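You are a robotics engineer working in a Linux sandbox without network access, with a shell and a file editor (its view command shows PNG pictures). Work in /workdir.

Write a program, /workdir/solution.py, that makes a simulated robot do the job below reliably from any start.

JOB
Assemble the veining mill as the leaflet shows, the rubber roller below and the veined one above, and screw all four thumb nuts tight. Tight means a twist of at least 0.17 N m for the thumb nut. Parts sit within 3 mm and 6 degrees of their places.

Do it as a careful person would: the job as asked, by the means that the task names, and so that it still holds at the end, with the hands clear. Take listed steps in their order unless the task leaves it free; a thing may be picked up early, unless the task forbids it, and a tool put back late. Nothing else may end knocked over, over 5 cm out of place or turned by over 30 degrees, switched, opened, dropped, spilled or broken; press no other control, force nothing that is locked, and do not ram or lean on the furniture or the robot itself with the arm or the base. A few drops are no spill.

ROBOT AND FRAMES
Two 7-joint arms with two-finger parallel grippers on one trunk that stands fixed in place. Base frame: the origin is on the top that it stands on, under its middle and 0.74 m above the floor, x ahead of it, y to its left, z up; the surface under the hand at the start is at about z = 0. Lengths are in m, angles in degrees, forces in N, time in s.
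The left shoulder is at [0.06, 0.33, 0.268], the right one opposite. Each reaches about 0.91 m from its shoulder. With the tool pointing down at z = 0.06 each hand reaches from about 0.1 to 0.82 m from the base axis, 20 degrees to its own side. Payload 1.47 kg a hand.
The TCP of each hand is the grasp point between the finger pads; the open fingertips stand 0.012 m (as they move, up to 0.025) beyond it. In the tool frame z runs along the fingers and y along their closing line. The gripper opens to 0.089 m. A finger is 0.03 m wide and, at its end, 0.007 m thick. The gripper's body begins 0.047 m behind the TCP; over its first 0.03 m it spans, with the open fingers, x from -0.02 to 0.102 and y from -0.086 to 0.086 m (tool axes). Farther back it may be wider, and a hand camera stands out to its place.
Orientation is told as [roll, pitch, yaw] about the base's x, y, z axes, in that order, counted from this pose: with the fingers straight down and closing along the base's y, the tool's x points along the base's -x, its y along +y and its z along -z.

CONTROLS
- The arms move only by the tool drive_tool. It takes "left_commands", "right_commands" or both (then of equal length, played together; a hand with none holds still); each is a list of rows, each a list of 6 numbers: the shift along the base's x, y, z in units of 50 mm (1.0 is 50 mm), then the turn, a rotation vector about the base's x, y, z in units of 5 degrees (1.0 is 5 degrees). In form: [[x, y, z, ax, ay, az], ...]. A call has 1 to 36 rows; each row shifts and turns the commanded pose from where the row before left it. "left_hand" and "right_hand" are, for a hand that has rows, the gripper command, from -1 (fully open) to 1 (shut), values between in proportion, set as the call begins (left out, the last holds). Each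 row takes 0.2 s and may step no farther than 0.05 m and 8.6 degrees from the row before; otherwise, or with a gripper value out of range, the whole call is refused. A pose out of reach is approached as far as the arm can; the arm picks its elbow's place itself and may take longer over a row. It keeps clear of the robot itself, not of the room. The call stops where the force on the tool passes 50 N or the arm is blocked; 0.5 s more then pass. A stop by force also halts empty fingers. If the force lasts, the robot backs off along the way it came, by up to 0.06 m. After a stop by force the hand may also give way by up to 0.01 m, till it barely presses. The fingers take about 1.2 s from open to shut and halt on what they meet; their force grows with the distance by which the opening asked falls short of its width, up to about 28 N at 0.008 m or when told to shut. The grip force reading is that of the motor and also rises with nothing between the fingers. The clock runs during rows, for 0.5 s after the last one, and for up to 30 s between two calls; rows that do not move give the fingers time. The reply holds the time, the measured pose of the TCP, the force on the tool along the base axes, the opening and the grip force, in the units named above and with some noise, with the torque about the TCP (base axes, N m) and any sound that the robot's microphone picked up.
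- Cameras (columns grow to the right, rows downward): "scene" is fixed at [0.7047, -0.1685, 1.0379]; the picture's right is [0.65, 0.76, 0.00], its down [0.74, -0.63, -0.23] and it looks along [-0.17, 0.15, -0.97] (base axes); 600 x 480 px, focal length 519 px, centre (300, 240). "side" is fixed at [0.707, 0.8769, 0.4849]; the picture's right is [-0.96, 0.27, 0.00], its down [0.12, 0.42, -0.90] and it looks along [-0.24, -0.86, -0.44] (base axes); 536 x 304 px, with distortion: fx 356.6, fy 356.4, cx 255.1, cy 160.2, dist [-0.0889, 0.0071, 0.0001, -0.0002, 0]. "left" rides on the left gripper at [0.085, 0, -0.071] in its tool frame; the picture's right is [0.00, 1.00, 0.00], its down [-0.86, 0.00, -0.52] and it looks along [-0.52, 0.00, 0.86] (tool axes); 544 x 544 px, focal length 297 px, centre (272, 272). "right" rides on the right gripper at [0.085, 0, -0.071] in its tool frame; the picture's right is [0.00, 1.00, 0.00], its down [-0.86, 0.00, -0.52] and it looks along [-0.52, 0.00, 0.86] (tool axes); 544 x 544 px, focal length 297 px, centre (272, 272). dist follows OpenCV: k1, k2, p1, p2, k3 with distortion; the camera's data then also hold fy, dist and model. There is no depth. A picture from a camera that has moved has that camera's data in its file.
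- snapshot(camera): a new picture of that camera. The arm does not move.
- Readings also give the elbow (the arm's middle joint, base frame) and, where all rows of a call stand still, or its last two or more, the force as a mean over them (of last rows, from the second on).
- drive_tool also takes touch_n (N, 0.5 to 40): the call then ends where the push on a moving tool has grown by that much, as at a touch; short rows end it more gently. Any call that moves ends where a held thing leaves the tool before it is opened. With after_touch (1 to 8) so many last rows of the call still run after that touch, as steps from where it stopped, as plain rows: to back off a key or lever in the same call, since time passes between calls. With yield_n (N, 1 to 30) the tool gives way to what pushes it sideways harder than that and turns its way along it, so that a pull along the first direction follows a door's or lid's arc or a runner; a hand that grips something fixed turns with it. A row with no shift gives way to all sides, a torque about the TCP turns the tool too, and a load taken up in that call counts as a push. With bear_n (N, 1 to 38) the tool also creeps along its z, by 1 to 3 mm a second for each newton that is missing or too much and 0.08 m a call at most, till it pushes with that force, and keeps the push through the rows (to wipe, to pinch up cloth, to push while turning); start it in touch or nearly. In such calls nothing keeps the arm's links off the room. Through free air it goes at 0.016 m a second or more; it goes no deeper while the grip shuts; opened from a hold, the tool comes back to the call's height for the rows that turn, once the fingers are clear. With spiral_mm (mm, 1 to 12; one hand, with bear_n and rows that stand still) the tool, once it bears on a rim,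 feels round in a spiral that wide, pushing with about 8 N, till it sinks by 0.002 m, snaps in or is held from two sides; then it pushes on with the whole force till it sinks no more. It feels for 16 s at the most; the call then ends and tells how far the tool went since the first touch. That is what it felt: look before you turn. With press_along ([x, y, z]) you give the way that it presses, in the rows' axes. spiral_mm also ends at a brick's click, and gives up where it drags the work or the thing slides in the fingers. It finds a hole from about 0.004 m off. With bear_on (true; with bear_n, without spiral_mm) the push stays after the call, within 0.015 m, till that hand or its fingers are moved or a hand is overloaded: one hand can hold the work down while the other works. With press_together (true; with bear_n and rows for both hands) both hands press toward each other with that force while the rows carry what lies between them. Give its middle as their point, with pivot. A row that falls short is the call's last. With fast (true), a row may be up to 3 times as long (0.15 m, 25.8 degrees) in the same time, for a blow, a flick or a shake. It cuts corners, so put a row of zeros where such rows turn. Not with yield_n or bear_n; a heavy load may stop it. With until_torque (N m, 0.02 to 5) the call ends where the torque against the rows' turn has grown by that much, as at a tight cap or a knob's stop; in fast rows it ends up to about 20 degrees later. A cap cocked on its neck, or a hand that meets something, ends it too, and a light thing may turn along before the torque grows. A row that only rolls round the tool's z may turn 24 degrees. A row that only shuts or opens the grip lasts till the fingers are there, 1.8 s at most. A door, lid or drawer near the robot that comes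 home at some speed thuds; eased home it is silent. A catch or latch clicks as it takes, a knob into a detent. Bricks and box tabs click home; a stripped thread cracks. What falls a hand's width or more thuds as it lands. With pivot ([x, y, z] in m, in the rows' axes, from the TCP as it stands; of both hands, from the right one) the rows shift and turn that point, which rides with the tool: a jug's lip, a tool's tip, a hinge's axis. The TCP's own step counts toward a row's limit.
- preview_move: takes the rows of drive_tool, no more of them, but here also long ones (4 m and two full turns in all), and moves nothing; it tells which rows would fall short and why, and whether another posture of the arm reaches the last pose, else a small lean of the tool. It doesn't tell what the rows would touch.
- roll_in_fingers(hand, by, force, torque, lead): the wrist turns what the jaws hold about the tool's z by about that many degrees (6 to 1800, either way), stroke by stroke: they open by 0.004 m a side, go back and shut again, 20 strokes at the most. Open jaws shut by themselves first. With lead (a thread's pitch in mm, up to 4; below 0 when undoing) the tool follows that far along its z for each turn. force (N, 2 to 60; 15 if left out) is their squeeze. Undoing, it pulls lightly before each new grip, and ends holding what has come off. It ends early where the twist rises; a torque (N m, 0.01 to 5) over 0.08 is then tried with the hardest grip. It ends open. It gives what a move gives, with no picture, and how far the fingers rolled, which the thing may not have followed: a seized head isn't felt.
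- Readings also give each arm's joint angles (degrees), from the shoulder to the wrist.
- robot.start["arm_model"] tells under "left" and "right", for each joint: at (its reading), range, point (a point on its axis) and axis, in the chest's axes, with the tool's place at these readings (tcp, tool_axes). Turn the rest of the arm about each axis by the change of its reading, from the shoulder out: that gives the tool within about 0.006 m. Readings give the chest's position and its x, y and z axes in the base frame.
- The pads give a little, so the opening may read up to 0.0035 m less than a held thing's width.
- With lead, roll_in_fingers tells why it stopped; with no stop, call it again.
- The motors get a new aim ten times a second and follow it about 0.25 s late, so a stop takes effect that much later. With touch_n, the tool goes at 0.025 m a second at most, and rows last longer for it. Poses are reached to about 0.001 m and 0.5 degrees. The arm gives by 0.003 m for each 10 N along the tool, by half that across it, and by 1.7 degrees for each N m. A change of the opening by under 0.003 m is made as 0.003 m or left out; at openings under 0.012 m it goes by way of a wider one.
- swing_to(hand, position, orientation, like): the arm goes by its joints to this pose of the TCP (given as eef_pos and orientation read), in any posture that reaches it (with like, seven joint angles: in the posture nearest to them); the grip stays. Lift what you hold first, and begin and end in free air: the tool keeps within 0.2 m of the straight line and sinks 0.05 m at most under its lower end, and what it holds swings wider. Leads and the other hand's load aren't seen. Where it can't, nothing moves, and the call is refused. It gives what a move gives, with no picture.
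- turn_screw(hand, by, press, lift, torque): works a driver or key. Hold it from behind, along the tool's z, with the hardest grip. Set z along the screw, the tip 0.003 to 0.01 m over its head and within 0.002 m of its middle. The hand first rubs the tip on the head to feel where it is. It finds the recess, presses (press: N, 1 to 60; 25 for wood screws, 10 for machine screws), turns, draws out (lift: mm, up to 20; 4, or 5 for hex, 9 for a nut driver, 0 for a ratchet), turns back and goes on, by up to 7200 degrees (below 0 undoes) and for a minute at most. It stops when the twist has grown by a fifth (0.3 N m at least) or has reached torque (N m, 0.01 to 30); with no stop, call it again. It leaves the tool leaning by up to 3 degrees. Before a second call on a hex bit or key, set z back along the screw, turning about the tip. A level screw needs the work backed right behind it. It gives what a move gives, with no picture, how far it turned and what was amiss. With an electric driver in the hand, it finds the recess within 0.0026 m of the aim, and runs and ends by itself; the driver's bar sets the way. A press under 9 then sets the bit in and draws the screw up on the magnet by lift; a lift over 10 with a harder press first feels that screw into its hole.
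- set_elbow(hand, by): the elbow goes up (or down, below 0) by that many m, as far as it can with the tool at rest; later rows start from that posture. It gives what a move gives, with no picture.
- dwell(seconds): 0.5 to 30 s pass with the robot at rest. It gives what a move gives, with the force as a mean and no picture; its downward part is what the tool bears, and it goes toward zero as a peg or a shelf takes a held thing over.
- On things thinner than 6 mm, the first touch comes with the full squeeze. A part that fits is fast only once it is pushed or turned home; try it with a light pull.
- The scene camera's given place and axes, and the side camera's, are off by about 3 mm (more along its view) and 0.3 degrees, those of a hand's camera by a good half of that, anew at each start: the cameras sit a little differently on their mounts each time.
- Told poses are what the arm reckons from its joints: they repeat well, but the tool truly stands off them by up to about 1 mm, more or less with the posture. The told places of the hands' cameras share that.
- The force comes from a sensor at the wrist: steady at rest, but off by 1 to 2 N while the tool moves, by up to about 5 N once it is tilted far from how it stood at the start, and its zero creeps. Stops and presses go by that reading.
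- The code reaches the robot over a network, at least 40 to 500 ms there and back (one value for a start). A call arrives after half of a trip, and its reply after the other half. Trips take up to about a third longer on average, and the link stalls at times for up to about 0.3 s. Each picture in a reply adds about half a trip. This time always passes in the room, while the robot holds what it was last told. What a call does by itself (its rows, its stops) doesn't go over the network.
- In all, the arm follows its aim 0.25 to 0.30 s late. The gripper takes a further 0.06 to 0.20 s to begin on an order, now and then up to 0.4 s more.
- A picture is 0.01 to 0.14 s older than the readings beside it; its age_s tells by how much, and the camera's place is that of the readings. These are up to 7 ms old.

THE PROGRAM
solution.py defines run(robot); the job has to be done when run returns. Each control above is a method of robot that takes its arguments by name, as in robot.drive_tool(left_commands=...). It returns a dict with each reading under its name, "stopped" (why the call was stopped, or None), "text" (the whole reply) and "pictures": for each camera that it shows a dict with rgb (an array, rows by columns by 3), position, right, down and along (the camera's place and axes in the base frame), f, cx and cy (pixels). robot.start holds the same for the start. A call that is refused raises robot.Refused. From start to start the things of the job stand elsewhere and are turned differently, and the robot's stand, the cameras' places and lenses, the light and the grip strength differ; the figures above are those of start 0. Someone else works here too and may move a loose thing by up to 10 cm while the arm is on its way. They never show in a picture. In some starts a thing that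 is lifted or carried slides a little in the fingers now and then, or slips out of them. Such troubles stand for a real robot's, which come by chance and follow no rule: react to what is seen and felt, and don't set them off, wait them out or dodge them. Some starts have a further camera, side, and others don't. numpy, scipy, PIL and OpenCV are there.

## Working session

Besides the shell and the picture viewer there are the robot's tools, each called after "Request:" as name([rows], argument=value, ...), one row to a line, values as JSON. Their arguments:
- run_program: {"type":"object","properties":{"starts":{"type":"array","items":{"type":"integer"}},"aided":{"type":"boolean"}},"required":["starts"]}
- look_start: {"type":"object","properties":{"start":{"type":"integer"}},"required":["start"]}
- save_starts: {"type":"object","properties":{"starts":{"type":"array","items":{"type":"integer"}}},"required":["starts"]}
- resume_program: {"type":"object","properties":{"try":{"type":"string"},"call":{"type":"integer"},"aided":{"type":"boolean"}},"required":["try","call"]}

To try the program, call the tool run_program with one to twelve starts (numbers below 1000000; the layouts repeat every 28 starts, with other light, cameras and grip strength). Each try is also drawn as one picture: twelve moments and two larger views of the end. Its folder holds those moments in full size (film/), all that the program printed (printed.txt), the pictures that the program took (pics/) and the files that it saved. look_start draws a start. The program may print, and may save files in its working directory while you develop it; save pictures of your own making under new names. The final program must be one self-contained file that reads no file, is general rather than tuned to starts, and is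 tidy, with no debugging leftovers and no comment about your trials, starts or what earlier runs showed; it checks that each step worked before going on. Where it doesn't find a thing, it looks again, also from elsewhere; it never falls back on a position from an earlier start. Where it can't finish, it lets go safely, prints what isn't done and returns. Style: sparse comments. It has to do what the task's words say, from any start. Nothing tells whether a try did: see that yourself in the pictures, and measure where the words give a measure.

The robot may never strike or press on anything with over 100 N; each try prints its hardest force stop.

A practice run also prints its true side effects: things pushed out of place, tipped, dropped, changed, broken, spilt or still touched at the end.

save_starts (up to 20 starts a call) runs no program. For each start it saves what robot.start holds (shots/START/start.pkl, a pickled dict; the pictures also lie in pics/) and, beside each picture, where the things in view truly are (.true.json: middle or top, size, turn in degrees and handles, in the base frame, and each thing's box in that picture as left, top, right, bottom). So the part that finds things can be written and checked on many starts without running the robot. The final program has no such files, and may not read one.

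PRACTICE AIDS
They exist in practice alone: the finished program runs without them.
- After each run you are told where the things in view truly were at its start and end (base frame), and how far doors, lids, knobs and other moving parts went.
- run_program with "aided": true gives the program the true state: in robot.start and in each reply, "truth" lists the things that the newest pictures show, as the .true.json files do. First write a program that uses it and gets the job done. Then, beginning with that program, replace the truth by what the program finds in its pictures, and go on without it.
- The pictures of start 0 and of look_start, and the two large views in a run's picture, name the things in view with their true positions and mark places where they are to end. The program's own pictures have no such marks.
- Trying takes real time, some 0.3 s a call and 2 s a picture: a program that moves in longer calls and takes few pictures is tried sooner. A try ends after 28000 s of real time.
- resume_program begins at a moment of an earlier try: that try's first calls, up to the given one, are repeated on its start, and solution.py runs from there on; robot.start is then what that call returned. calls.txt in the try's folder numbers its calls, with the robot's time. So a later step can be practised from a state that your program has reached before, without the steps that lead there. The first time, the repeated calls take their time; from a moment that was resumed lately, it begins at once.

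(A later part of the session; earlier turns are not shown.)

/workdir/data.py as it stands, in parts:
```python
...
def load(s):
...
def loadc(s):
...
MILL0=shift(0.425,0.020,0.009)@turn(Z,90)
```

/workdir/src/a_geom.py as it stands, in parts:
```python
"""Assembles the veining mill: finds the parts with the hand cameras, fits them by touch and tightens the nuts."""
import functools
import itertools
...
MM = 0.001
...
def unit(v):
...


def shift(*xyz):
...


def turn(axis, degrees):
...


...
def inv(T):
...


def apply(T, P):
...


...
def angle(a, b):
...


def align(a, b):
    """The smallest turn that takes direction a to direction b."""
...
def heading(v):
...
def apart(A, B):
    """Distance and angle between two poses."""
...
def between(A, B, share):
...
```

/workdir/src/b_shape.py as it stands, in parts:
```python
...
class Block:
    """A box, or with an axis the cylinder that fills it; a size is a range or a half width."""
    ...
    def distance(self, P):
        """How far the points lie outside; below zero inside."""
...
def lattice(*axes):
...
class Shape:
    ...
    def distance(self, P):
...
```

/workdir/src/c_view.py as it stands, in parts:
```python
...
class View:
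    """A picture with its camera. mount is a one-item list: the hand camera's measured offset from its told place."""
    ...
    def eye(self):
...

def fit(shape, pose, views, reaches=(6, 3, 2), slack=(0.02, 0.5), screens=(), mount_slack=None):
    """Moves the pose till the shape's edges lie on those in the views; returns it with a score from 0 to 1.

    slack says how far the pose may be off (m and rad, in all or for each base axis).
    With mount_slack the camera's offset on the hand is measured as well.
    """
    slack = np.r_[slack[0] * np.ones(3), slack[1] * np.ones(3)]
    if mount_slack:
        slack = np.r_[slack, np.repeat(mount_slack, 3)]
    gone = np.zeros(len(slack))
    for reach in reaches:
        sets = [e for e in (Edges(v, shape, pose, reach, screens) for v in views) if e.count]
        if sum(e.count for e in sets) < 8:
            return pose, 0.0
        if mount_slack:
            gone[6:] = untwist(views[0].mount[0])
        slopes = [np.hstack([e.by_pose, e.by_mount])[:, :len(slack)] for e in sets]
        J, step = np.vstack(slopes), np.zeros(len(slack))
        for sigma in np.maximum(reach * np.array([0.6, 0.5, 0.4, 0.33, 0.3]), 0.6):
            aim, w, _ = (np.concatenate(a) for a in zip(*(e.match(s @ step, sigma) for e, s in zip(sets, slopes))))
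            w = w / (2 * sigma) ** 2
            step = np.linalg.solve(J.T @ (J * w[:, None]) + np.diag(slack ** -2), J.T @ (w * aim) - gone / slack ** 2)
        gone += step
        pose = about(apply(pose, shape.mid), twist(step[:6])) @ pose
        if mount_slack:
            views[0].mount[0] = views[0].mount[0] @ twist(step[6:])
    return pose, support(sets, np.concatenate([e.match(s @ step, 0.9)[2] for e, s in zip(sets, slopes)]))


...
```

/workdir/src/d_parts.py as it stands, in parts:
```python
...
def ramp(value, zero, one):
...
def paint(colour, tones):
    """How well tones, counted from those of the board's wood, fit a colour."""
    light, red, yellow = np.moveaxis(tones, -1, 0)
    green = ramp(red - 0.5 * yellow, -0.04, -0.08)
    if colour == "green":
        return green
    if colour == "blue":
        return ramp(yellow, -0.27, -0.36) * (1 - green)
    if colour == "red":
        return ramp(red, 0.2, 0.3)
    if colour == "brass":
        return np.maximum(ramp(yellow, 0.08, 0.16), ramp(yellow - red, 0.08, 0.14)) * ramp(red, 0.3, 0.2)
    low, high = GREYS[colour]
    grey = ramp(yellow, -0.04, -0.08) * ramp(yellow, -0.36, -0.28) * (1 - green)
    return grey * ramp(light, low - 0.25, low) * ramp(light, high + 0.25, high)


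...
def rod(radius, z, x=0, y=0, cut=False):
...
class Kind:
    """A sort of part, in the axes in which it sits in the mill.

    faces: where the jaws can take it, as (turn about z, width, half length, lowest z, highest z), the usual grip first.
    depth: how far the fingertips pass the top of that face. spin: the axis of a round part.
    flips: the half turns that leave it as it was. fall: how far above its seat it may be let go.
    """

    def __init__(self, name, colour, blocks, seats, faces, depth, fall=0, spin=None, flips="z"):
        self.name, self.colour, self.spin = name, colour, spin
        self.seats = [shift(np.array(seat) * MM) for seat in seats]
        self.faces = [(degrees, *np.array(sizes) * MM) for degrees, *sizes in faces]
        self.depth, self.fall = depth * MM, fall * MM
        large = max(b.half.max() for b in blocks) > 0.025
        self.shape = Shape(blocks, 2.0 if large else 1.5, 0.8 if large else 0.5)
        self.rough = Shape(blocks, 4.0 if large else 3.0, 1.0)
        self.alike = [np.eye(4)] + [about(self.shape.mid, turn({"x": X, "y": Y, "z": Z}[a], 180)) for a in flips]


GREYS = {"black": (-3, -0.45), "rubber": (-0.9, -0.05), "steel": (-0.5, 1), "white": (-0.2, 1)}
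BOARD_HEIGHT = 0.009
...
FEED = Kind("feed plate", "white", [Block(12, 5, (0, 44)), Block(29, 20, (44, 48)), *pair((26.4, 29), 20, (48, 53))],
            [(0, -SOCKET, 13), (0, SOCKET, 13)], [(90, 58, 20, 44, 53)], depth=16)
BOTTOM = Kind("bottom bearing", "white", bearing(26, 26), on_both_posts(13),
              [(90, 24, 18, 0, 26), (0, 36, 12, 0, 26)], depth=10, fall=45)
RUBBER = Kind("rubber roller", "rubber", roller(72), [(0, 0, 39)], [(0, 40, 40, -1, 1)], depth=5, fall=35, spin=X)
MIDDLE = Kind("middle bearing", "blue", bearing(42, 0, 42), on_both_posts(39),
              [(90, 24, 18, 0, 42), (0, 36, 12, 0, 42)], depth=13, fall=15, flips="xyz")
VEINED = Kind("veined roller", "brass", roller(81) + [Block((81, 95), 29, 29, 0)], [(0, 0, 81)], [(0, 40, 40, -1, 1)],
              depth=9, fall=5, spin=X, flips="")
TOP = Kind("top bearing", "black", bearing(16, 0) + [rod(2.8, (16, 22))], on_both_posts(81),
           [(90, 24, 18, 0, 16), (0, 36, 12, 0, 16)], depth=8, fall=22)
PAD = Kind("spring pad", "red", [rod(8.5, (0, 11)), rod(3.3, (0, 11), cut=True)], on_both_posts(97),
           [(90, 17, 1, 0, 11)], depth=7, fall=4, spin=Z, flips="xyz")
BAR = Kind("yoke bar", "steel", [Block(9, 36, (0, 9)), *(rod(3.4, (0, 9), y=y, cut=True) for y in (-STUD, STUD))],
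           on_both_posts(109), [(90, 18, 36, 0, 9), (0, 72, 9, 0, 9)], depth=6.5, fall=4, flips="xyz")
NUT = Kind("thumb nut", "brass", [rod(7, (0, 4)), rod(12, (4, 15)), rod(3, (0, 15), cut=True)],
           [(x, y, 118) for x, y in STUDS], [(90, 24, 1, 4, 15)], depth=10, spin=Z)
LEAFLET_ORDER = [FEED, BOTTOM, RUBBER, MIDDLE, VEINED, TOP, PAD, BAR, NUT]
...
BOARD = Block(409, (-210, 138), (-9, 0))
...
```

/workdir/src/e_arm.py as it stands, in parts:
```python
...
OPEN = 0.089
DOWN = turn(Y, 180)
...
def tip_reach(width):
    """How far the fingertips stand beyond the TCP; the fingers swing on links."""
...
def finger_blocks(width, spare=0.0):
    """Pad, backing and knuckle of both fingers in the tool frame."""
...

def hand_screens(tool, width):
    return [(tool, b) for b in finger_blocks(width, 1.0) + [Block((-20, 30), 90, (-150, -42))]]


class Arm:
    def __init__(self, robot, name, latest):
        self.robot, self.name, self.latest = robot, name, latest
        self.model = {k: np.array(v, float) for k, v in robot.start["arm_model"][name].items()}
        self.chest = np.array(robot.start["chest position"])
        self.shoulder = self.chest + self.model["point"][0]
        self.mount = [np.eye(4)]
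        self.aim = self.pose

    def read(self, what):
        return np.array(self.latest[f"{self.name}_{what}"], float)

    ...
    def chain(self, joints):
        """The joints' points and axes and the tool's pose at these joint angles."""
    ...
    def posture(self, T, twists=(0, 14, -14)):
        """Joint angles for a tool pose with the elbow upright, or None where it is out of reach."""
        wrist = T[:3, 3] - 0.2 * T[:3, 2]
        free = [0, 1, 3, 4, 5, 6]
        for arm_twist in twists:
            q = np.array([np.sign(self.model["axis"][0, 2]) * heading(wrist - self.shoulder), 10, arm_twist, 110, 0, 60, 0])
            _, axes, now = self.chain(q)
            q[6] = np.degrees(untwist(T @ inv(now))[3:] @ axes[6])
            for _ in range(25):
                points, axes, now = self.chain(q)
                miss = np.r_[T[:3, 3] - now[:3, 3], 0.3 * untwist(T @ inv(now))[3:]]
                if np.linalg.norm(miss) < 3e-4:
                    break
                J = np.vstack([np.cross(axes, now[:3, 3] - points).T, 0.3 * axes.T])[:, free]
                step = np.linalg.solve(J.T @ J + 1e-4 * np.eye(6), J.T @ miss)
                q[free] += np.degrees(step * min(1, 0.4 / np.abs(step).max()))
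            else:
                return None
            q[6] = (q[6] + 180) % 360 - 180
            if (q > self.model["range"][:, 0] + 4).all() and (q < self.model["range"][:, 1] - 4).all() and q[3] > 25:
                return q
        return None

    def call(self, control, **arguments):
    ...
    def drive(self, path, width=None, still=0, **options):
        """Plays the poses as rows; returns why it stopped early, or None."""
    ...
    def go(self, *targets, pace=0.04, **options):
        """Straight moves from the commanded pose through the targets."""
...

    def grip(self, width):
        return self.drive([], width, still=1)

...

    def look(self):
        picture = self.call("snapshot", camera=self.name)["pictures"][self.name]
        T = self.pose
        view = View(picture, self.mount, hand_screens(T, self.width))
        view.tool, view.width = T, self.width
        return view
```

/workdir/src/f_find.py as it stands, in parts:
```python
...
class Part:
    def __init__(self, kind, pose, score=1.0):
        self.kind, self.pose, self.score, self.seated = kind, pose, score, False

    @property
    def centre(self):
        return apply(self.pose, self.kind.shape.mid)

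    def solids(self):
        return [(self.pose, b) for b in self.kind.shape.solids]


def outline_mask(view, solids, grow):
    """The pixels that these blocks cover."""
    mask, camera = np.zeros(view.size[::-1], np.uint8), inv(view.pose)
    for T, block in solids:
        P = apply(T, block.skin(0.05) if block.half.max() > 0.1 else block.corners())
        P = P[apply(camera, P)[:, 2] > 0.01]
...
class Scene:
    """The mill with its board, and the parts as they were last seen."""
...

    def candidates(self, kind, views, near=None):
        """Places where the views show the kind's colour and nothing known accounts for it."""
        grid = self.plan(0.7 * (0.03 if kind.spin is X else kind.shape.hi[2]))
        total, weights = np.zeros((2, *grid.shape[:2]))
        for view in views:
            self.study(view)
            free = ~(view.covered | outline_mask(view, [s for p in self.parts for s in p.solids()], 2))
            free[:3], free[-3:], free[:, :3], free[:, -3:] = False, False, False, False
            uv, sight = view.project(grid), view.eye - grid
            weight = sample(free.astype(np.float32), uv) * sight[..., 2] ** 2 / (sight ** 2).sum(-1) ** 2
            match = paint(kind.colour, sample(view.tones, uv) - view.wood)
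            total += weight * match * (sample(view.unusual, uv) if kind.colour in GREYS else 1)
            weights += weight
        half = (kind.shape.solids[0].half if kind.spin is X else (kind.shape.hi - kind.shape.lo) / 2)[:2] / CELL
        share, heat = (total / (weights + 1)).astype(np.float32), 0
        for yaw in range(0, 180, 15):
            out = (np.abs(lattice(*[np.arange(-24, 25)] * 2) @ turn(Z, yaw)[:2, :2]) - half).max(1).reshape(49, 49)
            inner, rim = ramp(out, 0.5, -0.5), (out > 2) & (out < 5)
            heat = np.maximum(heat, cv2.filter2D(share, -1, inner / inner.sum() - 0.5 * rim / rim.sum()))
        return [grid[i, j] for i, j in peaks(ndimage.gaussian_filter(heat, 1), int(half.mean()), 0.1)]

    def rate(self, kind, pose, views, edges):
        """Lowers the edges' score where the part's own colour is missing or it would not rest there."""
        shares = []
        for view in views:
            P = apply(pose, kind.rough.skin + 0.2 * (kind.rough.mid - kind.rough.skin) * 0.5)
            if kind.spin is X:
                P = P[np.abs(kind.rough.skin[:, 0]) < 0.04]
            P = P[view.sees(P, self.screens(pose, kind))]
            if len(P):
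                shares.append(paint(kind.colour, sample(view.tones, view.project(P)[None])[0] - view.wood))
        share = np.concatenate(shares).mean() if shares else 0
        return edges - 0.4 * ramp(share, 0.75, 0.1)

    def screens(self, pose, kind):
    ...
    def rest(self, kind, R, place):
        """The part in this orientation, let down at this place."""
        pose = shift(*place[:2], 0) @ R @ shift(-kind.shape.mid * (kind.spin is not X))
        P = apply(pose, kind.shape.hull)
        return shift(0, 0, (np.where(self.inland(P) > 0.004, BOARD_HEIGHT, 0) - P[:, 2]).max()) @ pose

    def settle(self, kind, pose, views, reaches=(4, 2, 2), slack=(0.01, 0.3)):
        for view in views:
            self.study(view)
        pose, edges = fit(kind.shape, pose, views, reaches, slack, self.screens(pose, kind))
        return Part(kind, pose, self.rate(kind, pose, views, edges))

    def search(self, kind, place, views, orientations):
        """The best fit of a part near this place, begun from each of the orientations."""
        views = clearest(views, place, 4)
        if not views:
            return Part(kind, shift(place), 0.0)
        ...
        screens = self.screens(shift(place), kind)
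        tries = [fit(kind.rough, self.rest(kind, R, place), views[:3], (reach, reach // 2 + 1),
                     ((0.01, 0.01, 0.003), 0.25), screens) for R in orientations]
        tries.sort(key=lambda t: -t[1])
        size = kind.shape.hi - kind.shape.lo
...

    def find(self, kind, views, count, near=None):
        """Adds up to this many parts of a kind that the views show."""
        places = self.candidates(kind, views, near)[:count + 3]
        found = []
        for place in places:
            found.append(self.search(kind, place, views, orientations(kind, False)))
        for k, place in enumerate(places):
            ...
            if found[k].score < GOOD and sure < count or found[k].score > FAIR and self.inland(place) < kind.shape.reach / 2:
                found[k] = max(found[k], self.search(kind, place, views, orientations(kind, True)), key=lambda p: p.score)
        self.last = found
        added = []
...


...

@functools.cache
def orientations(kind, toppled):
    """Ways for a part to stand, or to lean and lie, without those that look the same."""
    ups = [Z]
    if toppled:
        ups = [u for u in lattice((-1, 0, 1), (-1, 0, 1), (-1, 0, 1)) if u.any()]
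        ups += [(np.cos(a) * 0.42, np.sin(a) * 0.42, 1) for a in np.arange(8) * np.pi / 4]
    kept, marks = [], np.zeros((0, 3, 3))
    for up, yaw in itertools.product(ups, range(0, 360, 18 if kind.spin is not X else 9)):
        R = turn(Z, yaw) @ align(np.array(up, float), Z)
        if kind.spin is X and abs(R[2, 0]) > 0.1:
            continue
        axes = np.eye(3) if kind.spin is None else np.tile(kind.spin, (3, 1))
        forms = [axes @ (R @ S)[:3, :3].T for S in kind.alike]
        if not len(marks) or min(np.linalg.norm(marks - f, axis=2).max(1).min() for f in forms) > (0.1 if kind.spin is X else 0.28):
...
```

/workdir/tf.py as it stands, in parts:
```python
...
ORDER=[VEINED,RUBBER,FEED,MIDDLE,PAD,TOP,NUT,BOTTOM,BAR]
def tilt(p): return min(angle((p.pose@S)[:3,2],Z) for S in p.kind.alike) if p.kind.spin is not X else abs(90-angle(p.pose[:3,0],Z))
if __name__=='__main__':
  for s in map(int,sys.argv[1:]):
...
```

View /workdir/v/a.png

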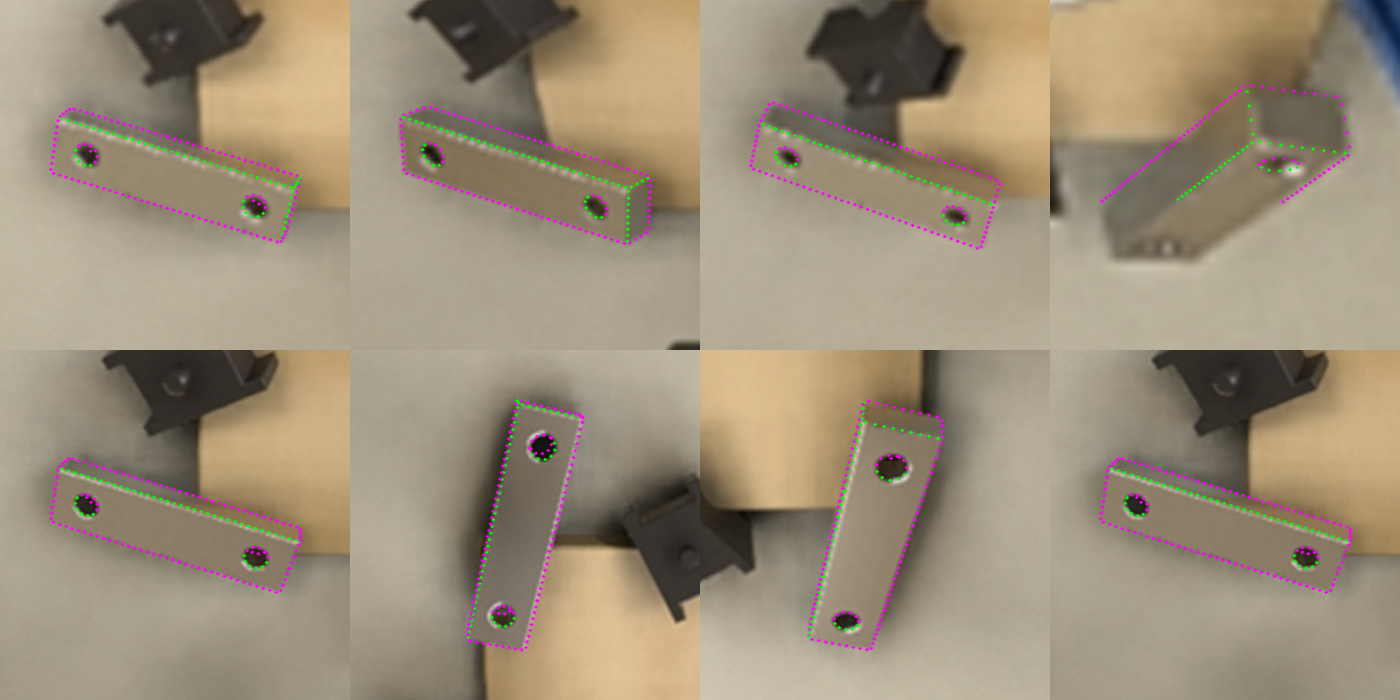

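```bash
cd /workdir && python - <<'E'
s=open('src/c_view.py').read()
s=s.replace("screens=(), mount_slack=None):","screens=(), axes=np.eye(3), mount_slack=None):")
s=s.replace("(m and rad, in all or for each base axis)","(m and rad, in all or along each of the axes)")
s=s.replace("    gone = np.zeros(len(slack))\n","""    gone, doubt = np.zeros(len(slack)), np.diag(slack ** -2)
    for k in (slice(0, 3), slice(3, 6)):
        doubt[k, k] = axes @ doubt[k, k] @ axes.T
""")
s=s.replace("+ np.diag(slack ** -2), J.T @ (w * aim) - gone / slack ** 2)","+ doubt, J.T @ (w * aim) - doubt @ gone)")
open('src/c_view.py','w').write(s)

s=open('src/d_parts.py').read()
s=s.replace('''    low, high = GREYS[colour]
    grey = ramp(yellow, -0.04, -0.08)''','''    low, high, warmest = GREYS[colour]
    grey = ramp(yellow, warmest + 0.04, warmest)''')
s=s.replace('''GREYS = {"black": (-3, -0.45), "rubber": (-0.9, -0.05), "steel": (-0.5, 1), "white": (-0.2, 1)}''','''GREYS = {"black": (-3, -0.45, -0.08), "rubber": (-0.9, -0.05, -0.08), "steel": (-0.5, 1, -0.065), "white": (-0.2, 1, -0.08)}''')
s=s.replace("faces, depth, fall=0, spin=None","faces, depth, entry, fall=0, spin=None")
s=s.replace("self.depth, self.fall = depth * MM, fall * MM","self.depth, self.entry, self.fall = depth * MM, entry * MM, fall * MM")
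s=s.replace("    flips: the half turns that leave it as it was. fall: how far above its seat it may be let go.","    entry, fall: how far above its seat it meets its guides, and may be let go. flips: half turns that leave it as it was.")
for a,b in (("depth=16)","depth=16, entry=16)"),("depth=10, fall=45","depth=10, entry=97, fall=45"),("depth=5, fall=35","depth=5, entry=77, fall=35"),("depth=13, fall=15","depth=13, entry=71, fall=15"),("depth=9, fall=5","depth=9, entry=35, fall=5"),("depth=8, fall=22","depth=8, entry=29, fall=22"),("depth=7, fall=4","depth=7, entry=8, fall=4"),("depth=6.5, fall=4","depth=6.5, entry=22, fall=4"),("depth=10, spin=Z","depth=10, entry=13, spin=Z")):
    assert a in s,a; s=s.replace(a,b)
open('src/d_parts.py','w').write(s)

s=open('src/f_find.py').read()
s=s.replace("def search(self, kind, place, views, orientations):\n        \"\"\"The best fit of a part near this place, begun from each of the orientations.\"\"\"","def search(self, kind, place, views, thorough):\n        \"\"\"The best fit of a part near this place: upright, or if thorough also leaning, lying or further off.\"\"\"")
a=s.index("        tries = [fit(kind.rough, self.rest("); b=s.index("        tries.sort(")
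s=s[:a]+'''        seeds = [self.rest(kind, R, place) for R in orientations(kind, thorough)]
        if thorough:
            seeds += [self.rest(kind, R, place + 0.33 * kind.shape.reach * turn(Z, way)[:3, 0])
                      for R in orientations(kind, False) for way in range(0, 360, 60)]
        tries = [fit(kind.rough, pose, views[:3], (reach, reach // 2 + 1), ((0.01, 0.01, 0.003), 0.25), screens) for pose in seeds]
'''+s[b:]
s=s.replace("orientations(kind, False)))","False))").replace("orientations(kind, True)), key","True), key")
s=s.replace("def candidates(self, kind, views, near=None)","def candidates(self, kind, views)").replace("def find(self, kind, views, count, near=None)","def find(self, kind, views, count)").replace("self.candidates(kind, views, near)","self.candidates(kind, views)")
s=s.replace("reaches=(4, 2, 2), slack=(0.01, 0.3)):","reaches=(4, 2, 2), slack=(0.01, 0.3), axes=np.eye(3)):").replace("slack, self.screens(pose, kind))","slack, self.screens(pose, kind), axes)")
s=s.replace("kind.rough.skin + 0.2 * (kind.rough.mid - kind.rough.skin) * 0.5","0.9 * kind.rough.skin + 0.1 * kind.rough.mid")
s=s.replace('''        self.kind, self.pose, self.score, self.seated = kind, pose, score, False
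''','''        self.kind, self.pose, self.score = kind, pose, score
        self.seated = self.inspected = False
''')
s=s.replace('''    def solids(self):
        return [(self.pose, b)''','''    @property
    def upright(self):
        """Of the poses that look the same, the one whose top is highest."""
        if self.kind.spin is X:
            return self.pose @ turn(X, np.degrees(np.arctan2(-self.pose[2, 1], self.pose[2, 2])))
        return max((self.pose @ S for S in self.kind.alike), key=lambda T: round(T[2, 2], 3))

    @property
    def tilt(self):
        return angle(self.upright[:3, 2], Z)

    def solids(self):
        return [(self.pose, b)''')
s=s.replace('''    def find(self''','''    def level(self, part):
        """Sets a part that stands clear of the board's edge exactly upright; says whether it does."""
        inland = self.inland(part.centre)
        if part.kind.spin is X or part.tilt > 12 or -part.kind.shape.reach < inland < 0.008 and part.tilt > 3:
            return False
        R = align(part.upright[:3, 2], Z) @ part.upright
        R[:3, 3] = 0
        pose = self.rest(part.kind, R, part.centre)
        if abs(apply(pose, part.kind.shape.mid)[2] - part.centre[2]) > 0.004:
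            return False
        part.pose = pose
        return True

    def find(self''')
s=s.replace("np.where(self.inland(P) > 0.004,","np.where(self.inland(P) > 0.002,")
open('src/f_find.py','w').write(s)

s=open('src/e_arm.py').read()
s=s.replace('''        self.aim = self.pose

''','''        self.aim = self.pose
        self.in_hand = inv(View(robot.start["pictures"][name], self.mount).told) @ self.pose

''',1)
a=s.index("    def look(")
s=s[:a]+'''    def look(self):
        view = View(self.call("snapshot", camera=self.name)["pictures"][self.name], self.mount)
        view.tool = view.told @ self.in_hand
        view.screens = hand_screens(view.tool, self.width)
        return view
'''
s=s.replace('''            if (q > self.model["range"][:, 0] + 4).all() and (q < self.model["range"][:, 1] - 4).all() and q[3] > 25:''','''            low, high = self.model["range"].T
            if (q > low + 7).all() and (q < high - 7).all() and q[3] > 25 and q[5] > 15:''')
s=s.replace('''    def grip(self''','''    def bend(self, T, joints, pace=0.04):
        """A straight move on which the tool turns the way that the joints allow."""
        start, before = self.read("joint angles"), self.aim
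        first, last = inv(self.chain(start)[2]) @ before, inv(self.chain(joints)[2]) @ T

        def at(share):
            pose = self.chain(start + share * (joints - start))[2] @ between(first, last, share)
            pose[:3, 3] = between(before, T, share)[:3, 3]
            return pose

        degrees = max(apart(at(k / 12), at((k + 1) / 12))[1] for k in range(12)) * 12
        n = int(max(apart(before, T)[0] / pace, degrees / 7.5)) + 1
        return self.drive([at((k + 1) / n) for k in range(n)])

    def grip(self''')
s=s.replace('''def hand_screens(''','''@functools.cache
def hand_skin(width):
    """Points on the fingers and on the rest of the hand, at an opening in whole mm."""
    side, tip = width / 2, tip_reach(width * MM) / MM
    links = [np.linspace((x, s * a[0], a[1]), (x, s * b[0], b[1]), 12) * MM for s in (-1, 1) for half, a, b in (
        (13, (side + 1, tip - 55), (22, -50)), (7, (side + 18, tip - 42), (side + 52, tip - 62)),
        (7, (side + 52, tip - 62), (side + 45, tip - 95))) for x in (-half, 0, half)]
    body = [Block((-20, 28), 50, (-90, -44)), Block((-32, 32), 45, (-150, -90)), Block((66, 105), 15, (-97, -58)),
            Block((28, 70), 15, (-125, -92)), Block((-54, -25), 17, (-117, -78)), rod(45, (-290, -150))]
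    return (np.vstack([b.skin(0.003 if k % 3 < 2 else 0.006) for k, b in enumerate(finger_blocks(width * MM))]),
            np.vstack(links + [b.skin(0.005 if k == 0 else 0.015) for k, b in enumerate(body)]))


def hand_screens(''')
open('src/e_arm.py','w').write(s)
E
cat > src/g_plan.py <<'E'


# ---------------------------------------------------------------- planning grips

def lift(T, height):
    return shift(0, 0, height) @ T


class Obstacles:
    def __init__(self, solids):
        self.solids = [(inv(T), b) for T, b in solids]
        self.mids = np.array([apply(T, b.mid) for T, b in solids])
        self.halves = np.array([np.abs(T[:3, :3]) @ b.half for T, b in solids])

    def gap(self, P, enough=0.006):
        """How far the points stay from the table and the solids."""
        gap = min(enough, P[:, 2].min())
        lo, hi = P.min(0), P.max(0)
        for k in np.flatnonzero((np.abs(self.mids - (lo + hi) / 2) < self.halves + (hi - lo) / 2 + enough).all(1)):
            if gap > 0:
                U, block = self.solids[k]
                gap = min(gap, block.distance(apply(U, P)).min())
        return gap

    def hand_gap(self, tool, width, enough=0.006):
        fingers, body = hand_skin(round(width / MM))
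        gap = self.gap(apply(tool, fingers), enough)
        return gap if gap <= 0 else min(gap, self.gap(apply(tool, body), enough))


Grip = collections.namedtuple("Grip", "pose width lean cost")
Plan = collections.namedtuple("Plan", "arm tool opening held width goal cost")


@functools.cache
def grips(kind):
    """Tool poses in the part's axes at which the pads cover enough of a face."""
    found, usual = [], None
    for number, (degrees, width, half, low, high) in enumerate(kind.faces):
        face = lattice(np.linspace(-half, half, 15), [0], np.linspace(low, high, 15))
        area, middle = half * (high - low), np.array([0, 0, (low + high) / 2])
        asides = np.array([0, -4, 4, -8, 8, -12, 12] + [-17, 17, -23, 23] * int(half > 0.03)) * MM
        for lean in sorted([*range(-180, 180, 10), -5, 5], key=abs):
            R = shift(middle) @ turn(Y, lean) @ DOWN
            P = apply(inv(R), face)
            for deeper, aside in itertools.product(np.array([0, -1.5, 1.5, -3, 4, 8, 13, 20]) * MM, asides):
                tip = P[:, 2].min() + kind.depth + deeper
                cover = ramp(np.minimum(0.015 - np.abs(P[:, 0] - aside), 0.0195 - np.abs(P[:, 2] - tip + 0.0195)), 0.001, 0.003)
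                usual = usual or cover.mean() * area
                share = cover.mean() * area / usual
                if share > 0.55:
                    cost = 8 * max(0, 1 - share) + (aside / 0.008) ** 2 + abs(deeper) / 0.004 + number
                    pose = R @ shift(aside, 0, tip - tip_reach(width))
                    found += [Grip(turn(Z, degrees + flip) @ pose, width, lean if number == 0 else 180, cost) for flip in (0, 180)]
    return found


def spun(part):
    """The poses that the part may as well have."""
    kind = part.kind
    if kind.spin is X:
        return [part.upright @ turn(X, a) for a in (0, -15, 15)]
    poses = [part.upright]
    if len(kind.alike) > 2 and part.tilt > 60:
        poses.append(part.upright @ kind.alike[1])
    if kind.spin is None:
        return poses
    turns = range(0, 180, 15) if part.tilt < 30 else (0, -12, 12)
    return [T @ turn(Z, heading(T[2, :2]) + 90 + a) for T in poses for a in turns]


class Planner:
    """Finds where to take a part so that the hand is clear there and where it lets go."""

    def __init__(self, scene, arms, part):
        self.scene, self.arms, self.part, self.kind = scene, arms, part, part.kind
        fixed = [(scene.mill, BOARD), (scene.mill, WALL)] + [(shift(a.shoulder * (1, 1, 0)), rod(70, (0, 340))) for a in arms]
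        self.others = Obstacles(scene.solids(but=part) + fixed)
        self.itself = Obstacles(part.solids())

    def reachable(self, arm, tool):
        joints = arm.posture(tool)
        if joints is None or arm.posture(lift(tool, max(0.03, TRAVEL - tool[2, 3]))) is None:
            return False
        points = arm.chain(joints)[0]
        links = np.vstack([np.linspace(a, b, 8) for a, b in zip(points[3:], points[4:])])
        return self.others.gap(links, 0.06) > 0.055

    def opening(self, tool, width):
        """The opening for the way down and what its tightness costs, or None."""
        gap = self.others.hand_gap(tool, width + 0.003)
        if gap < 0.001:
            return None
        up = way_out(tool)
        options = []
        for spare, cost in ((0.008, 0), (0.005, 1), (0.003, 3)):
            wide = min(width + 2 * spare, OPEN)
            gaps = [self.others.hand_gap(shift(up * h) @ tool, wide) for h in (0, 0.008, 0.018, 0.03, HOVER)]
            if min(gaps) > 0.001 and self.itself.hand_gap(tool, wide) > 0.001:
                options.append((cost + sum(ramp(g, need, 0.001) ** 2 * 3 for g, need in zip([gap] + gaps, (0.0024, 0.0024, 0.005, 0.005, 0.005))), wide))
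                if options[-1][0] < cost + 1:
                    break
        return min(options, default=None)

    def release(self, seat, held, width):
        """The lowest tool pose over the seat at which the hand may open, or None."""
        margin = min(0.0015, (width - 0.0162) / 2)
        for fall in np.arange(0, self.kind.fall + 1e-6, MM):
            tool = lift(seat @ inv(held), fall)
            if all(self.others.hand_gap(tool, w) > margin for w in (width + 2 * SLACK, width)):
                return tool
        return None

    def seatings(self, seat):
        """The part's poses in this seat."""
        turns = (0, 90, 180, 270) if self.kind is NUT else (0,) if self.kind is VEINED else (0, 180)
        return [self.scene.mill @ seat @ turn(Z, a) for a in turns]

    def into(self, seat):
        """A grip from which the part goes straight into the mill."""
        def goal(arm, grip, tool):
            options = []
            for k, pose in enumerate(self.seatings(seat)):
                key = (id(grip), k)
                if key not in known:
                    known[key] = self.release(pose, inv(grip.pose), grip.width)
                if known[key] is not None and self.reachable(arm, known[key]):
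                    roll = arm.posture(known[key])[6]
                    extra = (known[key] - pose @ grip.pose)[2, 3] / 0.004 + abs(roll - arm.posture(tool)[6]) / 400
                    options.append((extra + 2 * ramp(abs(roll), 120, 170), k, known[key]))
            return min(options, default=None)

        known = {}
        return self.best(lambda grip: abs(grip.lean) / 8 if abs(grip.lean) <= (0 if self.kind is NUT else 20) else None, goal)

    def aside(self, rests):
        """A grip from which the part can be stood on a free place of the board in one of these orientations."""
        def lean(grip):
            tilts = [angle((R @ grip.pose)[:3, 2], -Z) for R in self.clear_rests(rests, grip.pose, grip.width)]
            return (min(tilts) / 35) ** 2 if tilts else None

        def goal(arm, grip, tool):
            tool = self.free_place(arm, rests, inv(grip.pose), grip.width, tool)
            return None if tool is None else (0, 0, tool)

        return self.best(lean, goal)

    def clear_rests(self, rests, grip, width):
        """The orientations in which the part stands on a flat top before the hand meets it."""
        skin = apply(grip, np.vstack(hand_skin(round((width + 2 * SLACK) / MM))))
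        return [R for R in rests if (R @ grip)[2, 2] < -0.4 and (skin @ R[2, :3]).min() > (self.kind.shape.hull @ R[2, :3]).min() + 0.0015]

    def free_place(self, arm, rests, held, width, tool):
        """The tool pose that stands the held part on the board, well away from everything."""
        places = apply(self.scene.mill, lattice(np.arange(-0.36, 0.37, 0.02), np.arange(-0.16, 0.09, 0.02), [0.015]))
        room = np.min([b.distance(apply(inv(T), places)) for T, b in self.scene.solids(but=self.part)], 0)
        room = np.minimum(room, self.scene.inland(places)) - self.kind.shape.reach
        order = np.argsort(np.linalg.norm(places - tool[:3, 3], axis=1) - 8 * np.minimum(room, 0.035))
        for place, R in itertools.product(places[order[:25]], self.clear_rests(rests, inv(held), width)):
            facing = heading(tool[:3, 1]) - heading((R @ inv(held))[:3, 1])
            for yaw in sorted(range(-180, 180, 30), key=abs):
                pose = self.scene.rest(self.kind, turn(Z, facing + yaw) @ R, place)
                goal = pose @ inv(held)
                if (self.others.gap(apply(lift(pose, 0.008), self.kind.shape.skin)) > 0.005
                        and self.others.hand_gap(goal, width + 2 * SLACK) > 0.001
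                        and self.others.hand_gap(lift(goal, 0.008), width + 2 * SLACK) > 0.005 and self.reachable(arm, goal)):
                    return goal
        return None

    def best(self, extra, goal):
        """The cheapest grip; extra prices a grip's use and goal finds its place to let go."""
        options = []
        for grip in grips(self.kind):
            poses = [T @ grip.pose for T in self.poses if T[2, :3] @ grip.pose[:3, 2] < -0.4]
            more = extra(grip) if poses else None
            if more is not None:
                options += [(grip.cost + more + (angle(T[:3, 2], -Z) / 35) ** 2 + 5 * abs(T[2, 1]), T, grip) for T in poses]
        options.sort(key=lambda o: o[0])
        plan = None
        for cost, tool, grip in options:
            if plan and cost > plan.cost - 0.5:
                break
            fingers = self.opening(tool, grip.width)
            if fingers is None or plan and cost + fingers[0] > plan.cost:
                continue
            for far, arm in enumerate(self.arms):
                end = goal(arm, grip, tool) if self.reachable(arm, tool) else None
                if end is not None:
                    total = cost + fingers[0] + end[0] + 4 * far + 2 * ramp(abs(arm.posture(tool)[6]), 130, 170)
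                    if plan is None or total < plan.cost:
                        plan = Plan(arm, tool, fingers[1], inv(grip.pose), grip.width, end[2], total)
                    break
        return plan

    @functools.cached_property
    def poses(self):
        return spun(self.part)


def way_out(tool):
    """The steepest way up that keeps a part between the fingers."""
    return unit(Z - tool[2, 1] * tool[:3, 1])


HOVER, TRAVEL, SLACK = 0.045, 0.22, 0.003
WALL = Block((-700, -560), 700, (0, 800))
E
sed -i 's/^import functools/import collections\nimport functools/' src/a_geom.py
cat > tp.py <<'E'
from tf import *
class Fake:
    def __init__(s): s.start=pickle.load(open('/workdir/shots/9/start.pkl','rb'))
rb=Fake(); latest=dict(rb.start); L,R=Arm(rb,'left',latest),Arm(rb,'right',latest)
def scene(s):
    f=f'/workdir/sc{s}.pkl'; sc=Scene(MILL0)
    if not os.path.exists(f):
        V,M,Tr=loadc(s); V=[v for v in V if v.tag[0]!='close']
        for k in ORDER: sc.find(k,V,len(k.seats))
        pickle.dump([(p.kind.name,p.pose,p.score) for p in sc.parts],open(f,'wb'))
    K={k.name:k for k in ORDER}; sc.parts=[Part(K[n],T,x) for n,T,x in pickle.load(open(f,'rb'))]
    for p in sc.parts: sc.level(p)
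    return sc
def show(pl,part,seat):
    if pl is None: return 'NONE'
    G=inv(pl.held); tip=apply(G,np.array([0,0,tip_reach(pl.width)]))*1e3
    return f'{pl.arm.name[0]} c{pl.cost:.1f} tilt {angle(pl.tool[:3,2],-Z):.0f}->{angle(pl.goal[:3,2],-Z):.0f} open {pl.opening*1e3:.0f} tip {tip.round(1)} fall {((pl.goal@pl.held)[2,3]-0.009-seat[2,3])*1e3:.0f} J7 {pl.arm.posture(pl.tool)[6]:.0f}->{pl.arm.posture(pl.goal)[6]:.0f}'
if __name__=='__main__':
  for s in map(int,sys.argv[1:]):
    sc=scene(s)
    for k in LEAFLET_ORDER:
        for seat,p in zip(k.seats,[p for p in sc.parts if p.kind is k]):
            t=time.time(); P=Planner(sc,[L,R] if p.centre[1]>-0.03 else [R,L],p); pl=P.into(seat); a=''
            if pl is None: pl=P.aside([np.eye(4)]); a='ASIDE'
            if len(sys.argv)==2 or p.tilt>8 or pl is None or a or time.time()-t>4: print(s,f'{k.name:14s} t{p.tilt:.0f} {time.time()-t:.1f}s',a,show(pl,p,seat),flush=True)
            p.pose=sc.mill@seat
E
export OMP_NUM_THREADS=1; python tp.py 28 > o1.txt & python tp.py 29; wait; cat o1.txt
```

```text
29 feed plate     t0 0.5s  r c1.0 tilt 5->5 open 74 tip [-0.  -3.1 38.4] fall 0 J7 -8->37
29 feed plate     t0 0.3s  l c0.9 tilt 5->5 open 74 tip [-0.  -3.1 38.4] fall -0 J7 45->51
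29 bottom bearing t0 44.6s  l c8.9 tilt 0->0 open 40 tip [-0. -0. 16.] fall 35 J7 90->45
29 bottom bearing t23 5.5s  r c17.3 tilt 18->10 open 40 tip [-0.  -4.7 16.7] fall 37 J7 40->40
29 rubber roller  t0 20.3s  r c7.1 tilt 0->0 open 56 tip [-0.  0. -4.] fall 28 J7 -80->-46
29 middle bearing t0 0.3s  l c0.2 tilt 0->0 open 40 tip [-0. -0. 29.] fall 0 J7 -31->45
29 middle bearing t21 11.4s ASIDE l c2.4 tilt 10->30 open 40 tip [ 0.   5.1 29.8] fall -39 J7 -19->-6
29 veined roller  t5 0.3s  r c5.5 tilt 5->0 open 56 tip [-17.   0.  -8.] fall 0 J7 -109->-48
29 top bearing    t0 4.8s  l c3.6 tilt 0->0 open 40 tip [0. 0. 8.] fall 14 J7 93->45
29 top bearing    t24 8.4s  l c6.6 tilt 19->5 open 40 tip [-0. -0.  8.] fall 21 J7 56->39
29 spring pad     t0 0.4s  l c0.5 tilt 0->0 open 33 tip [0. 0. 4.] fall 1 J7 -37->45
29 spring pad     t0 0.8s  l c0.5 tilt 0->0 open 33 tip [0. 0. 4.] fall 2 J7 29->35
29 yoke bar       t0 0.6s ASIDE l c1.9 tilt 0->0 open 88 tip [0. 0. 1.] fall -109 J7 24->10
29 yoke bar       t12 0.1s  l c0.2 tilt 12->0 open 34 tip [0.  0.  2.5] fall 0 J7 34->35
29 thumb nut      t0 0.3s  l c0.0 tilt 0->0 open 40 tip [-0. -0.  5.] fall 0 J7 -36->-47
29 thumb nut      t22 6.6s ASIDE l c3.0 tilt 2->20 open 40 tip [ 0.  13.3  8. ] fall -118 J7 30->65
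29 thumb nut      t83 0.2s ASIDE l c8.8 tilt 63->20 open 40 tip [-0.  -3.2  6.7] fall -118 J7 -157->-59
29 thumb nut      t83 0.2s ASIDE l c9.9 tilt 63->20 open 40 tip [-0.  -3.2  6.7] fall -118 J7 -151->-57
28 feed plate     t0 0.4s  r c0.9 tilt 5->5 open 74 tip [-0.  -3.1 38.4] fall 0 J7 36->37
28 feed plate     t0 0.3s  l c1.1 tilt 5->5 open 74 tip [ 0.   3.1 38.4] fall -0 J7 -36->51
28 bottom bearing t0 39.0s  l c8.8 tilt 0->0 open 40 tip [-0. -0. 16.] fall 35 J7 13->45
28 bottom bearing t0 47.1s  l c8.8 tilt 0->0 open 40 tip [-0. -0. 16.] fall 35 J7 68->35
28 rubber roller  t0 21.7s  r c7.2 tilt 0->0 open 56 tip [-0.  0. -4.] fall 28 J7 30->-46
28 middle bearing t0 0.2s  l c0.0 tilt 0->0 open 40 tip [-0. -0. 29.] fall 0 J7 30->45
28 middle bearing t0 0.1s  l c0.0 tilt 0->0 open 40 tip [-0. -0. 29.] fall 0 J7 20->35
28 veined roller  t4 0.2s  r c0.1 tilt 4->0 open 56 tip [-0.  0. -8.] fall 0 J7 -99->-46
28 top bearing    t0 5.9s  l c3.6 tilt 0->0 open 40 tip [ 0. -0.  8.] fall 14 J7 104->45
28 top bearing    t0 9.5s  l c5.8 tilt 0->0 open 40 tip [0. 4. 8.] fall 21 J7 -9->35
28 spring pad     t3 7.0s  l c2.9 tilt 8->5 open 33 tip [-0.  -8.1  4.8] fall 1 J7 -5->42
28 spring pad     t0 0.7s  l c0.5 tilt 0->0 open 33 tip [0. 0. 4.] fall 2 J7 36->35
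28 yoke bar       t9 0.6s ASIDE l c3.5 tilt 1->10 open 88 tip [0.3 0.  2.5] fall -109 J7 -23->-11
28 yoke bar       t0 0.1s  l c0.2 tilt 0->0 open 34 tip [0.  0.  2.5] fall 0 J7 -62->35
28 thumb nut      t0 0.8s  l c0.3 tilt 0->0 open 40 tip [0. 4. 5.] fall 0 J7 -17->-46
28 thumb nut      t0 0.2s  l c0.2 tilt 0->0 open 40 tip [0. 0. 5.] fall 0 J7 115->47
28 thumb nut      t0 0.2s  l c0.0 tilt 0->0 open 40 tip [0. 0. 5.] fall 0 J7 39->33
28 thumb nut      t0 0.2s  l c0.0 tilt 0->0 open 40 tip [0. 0. 5.] fall 0 J7 47->37
```

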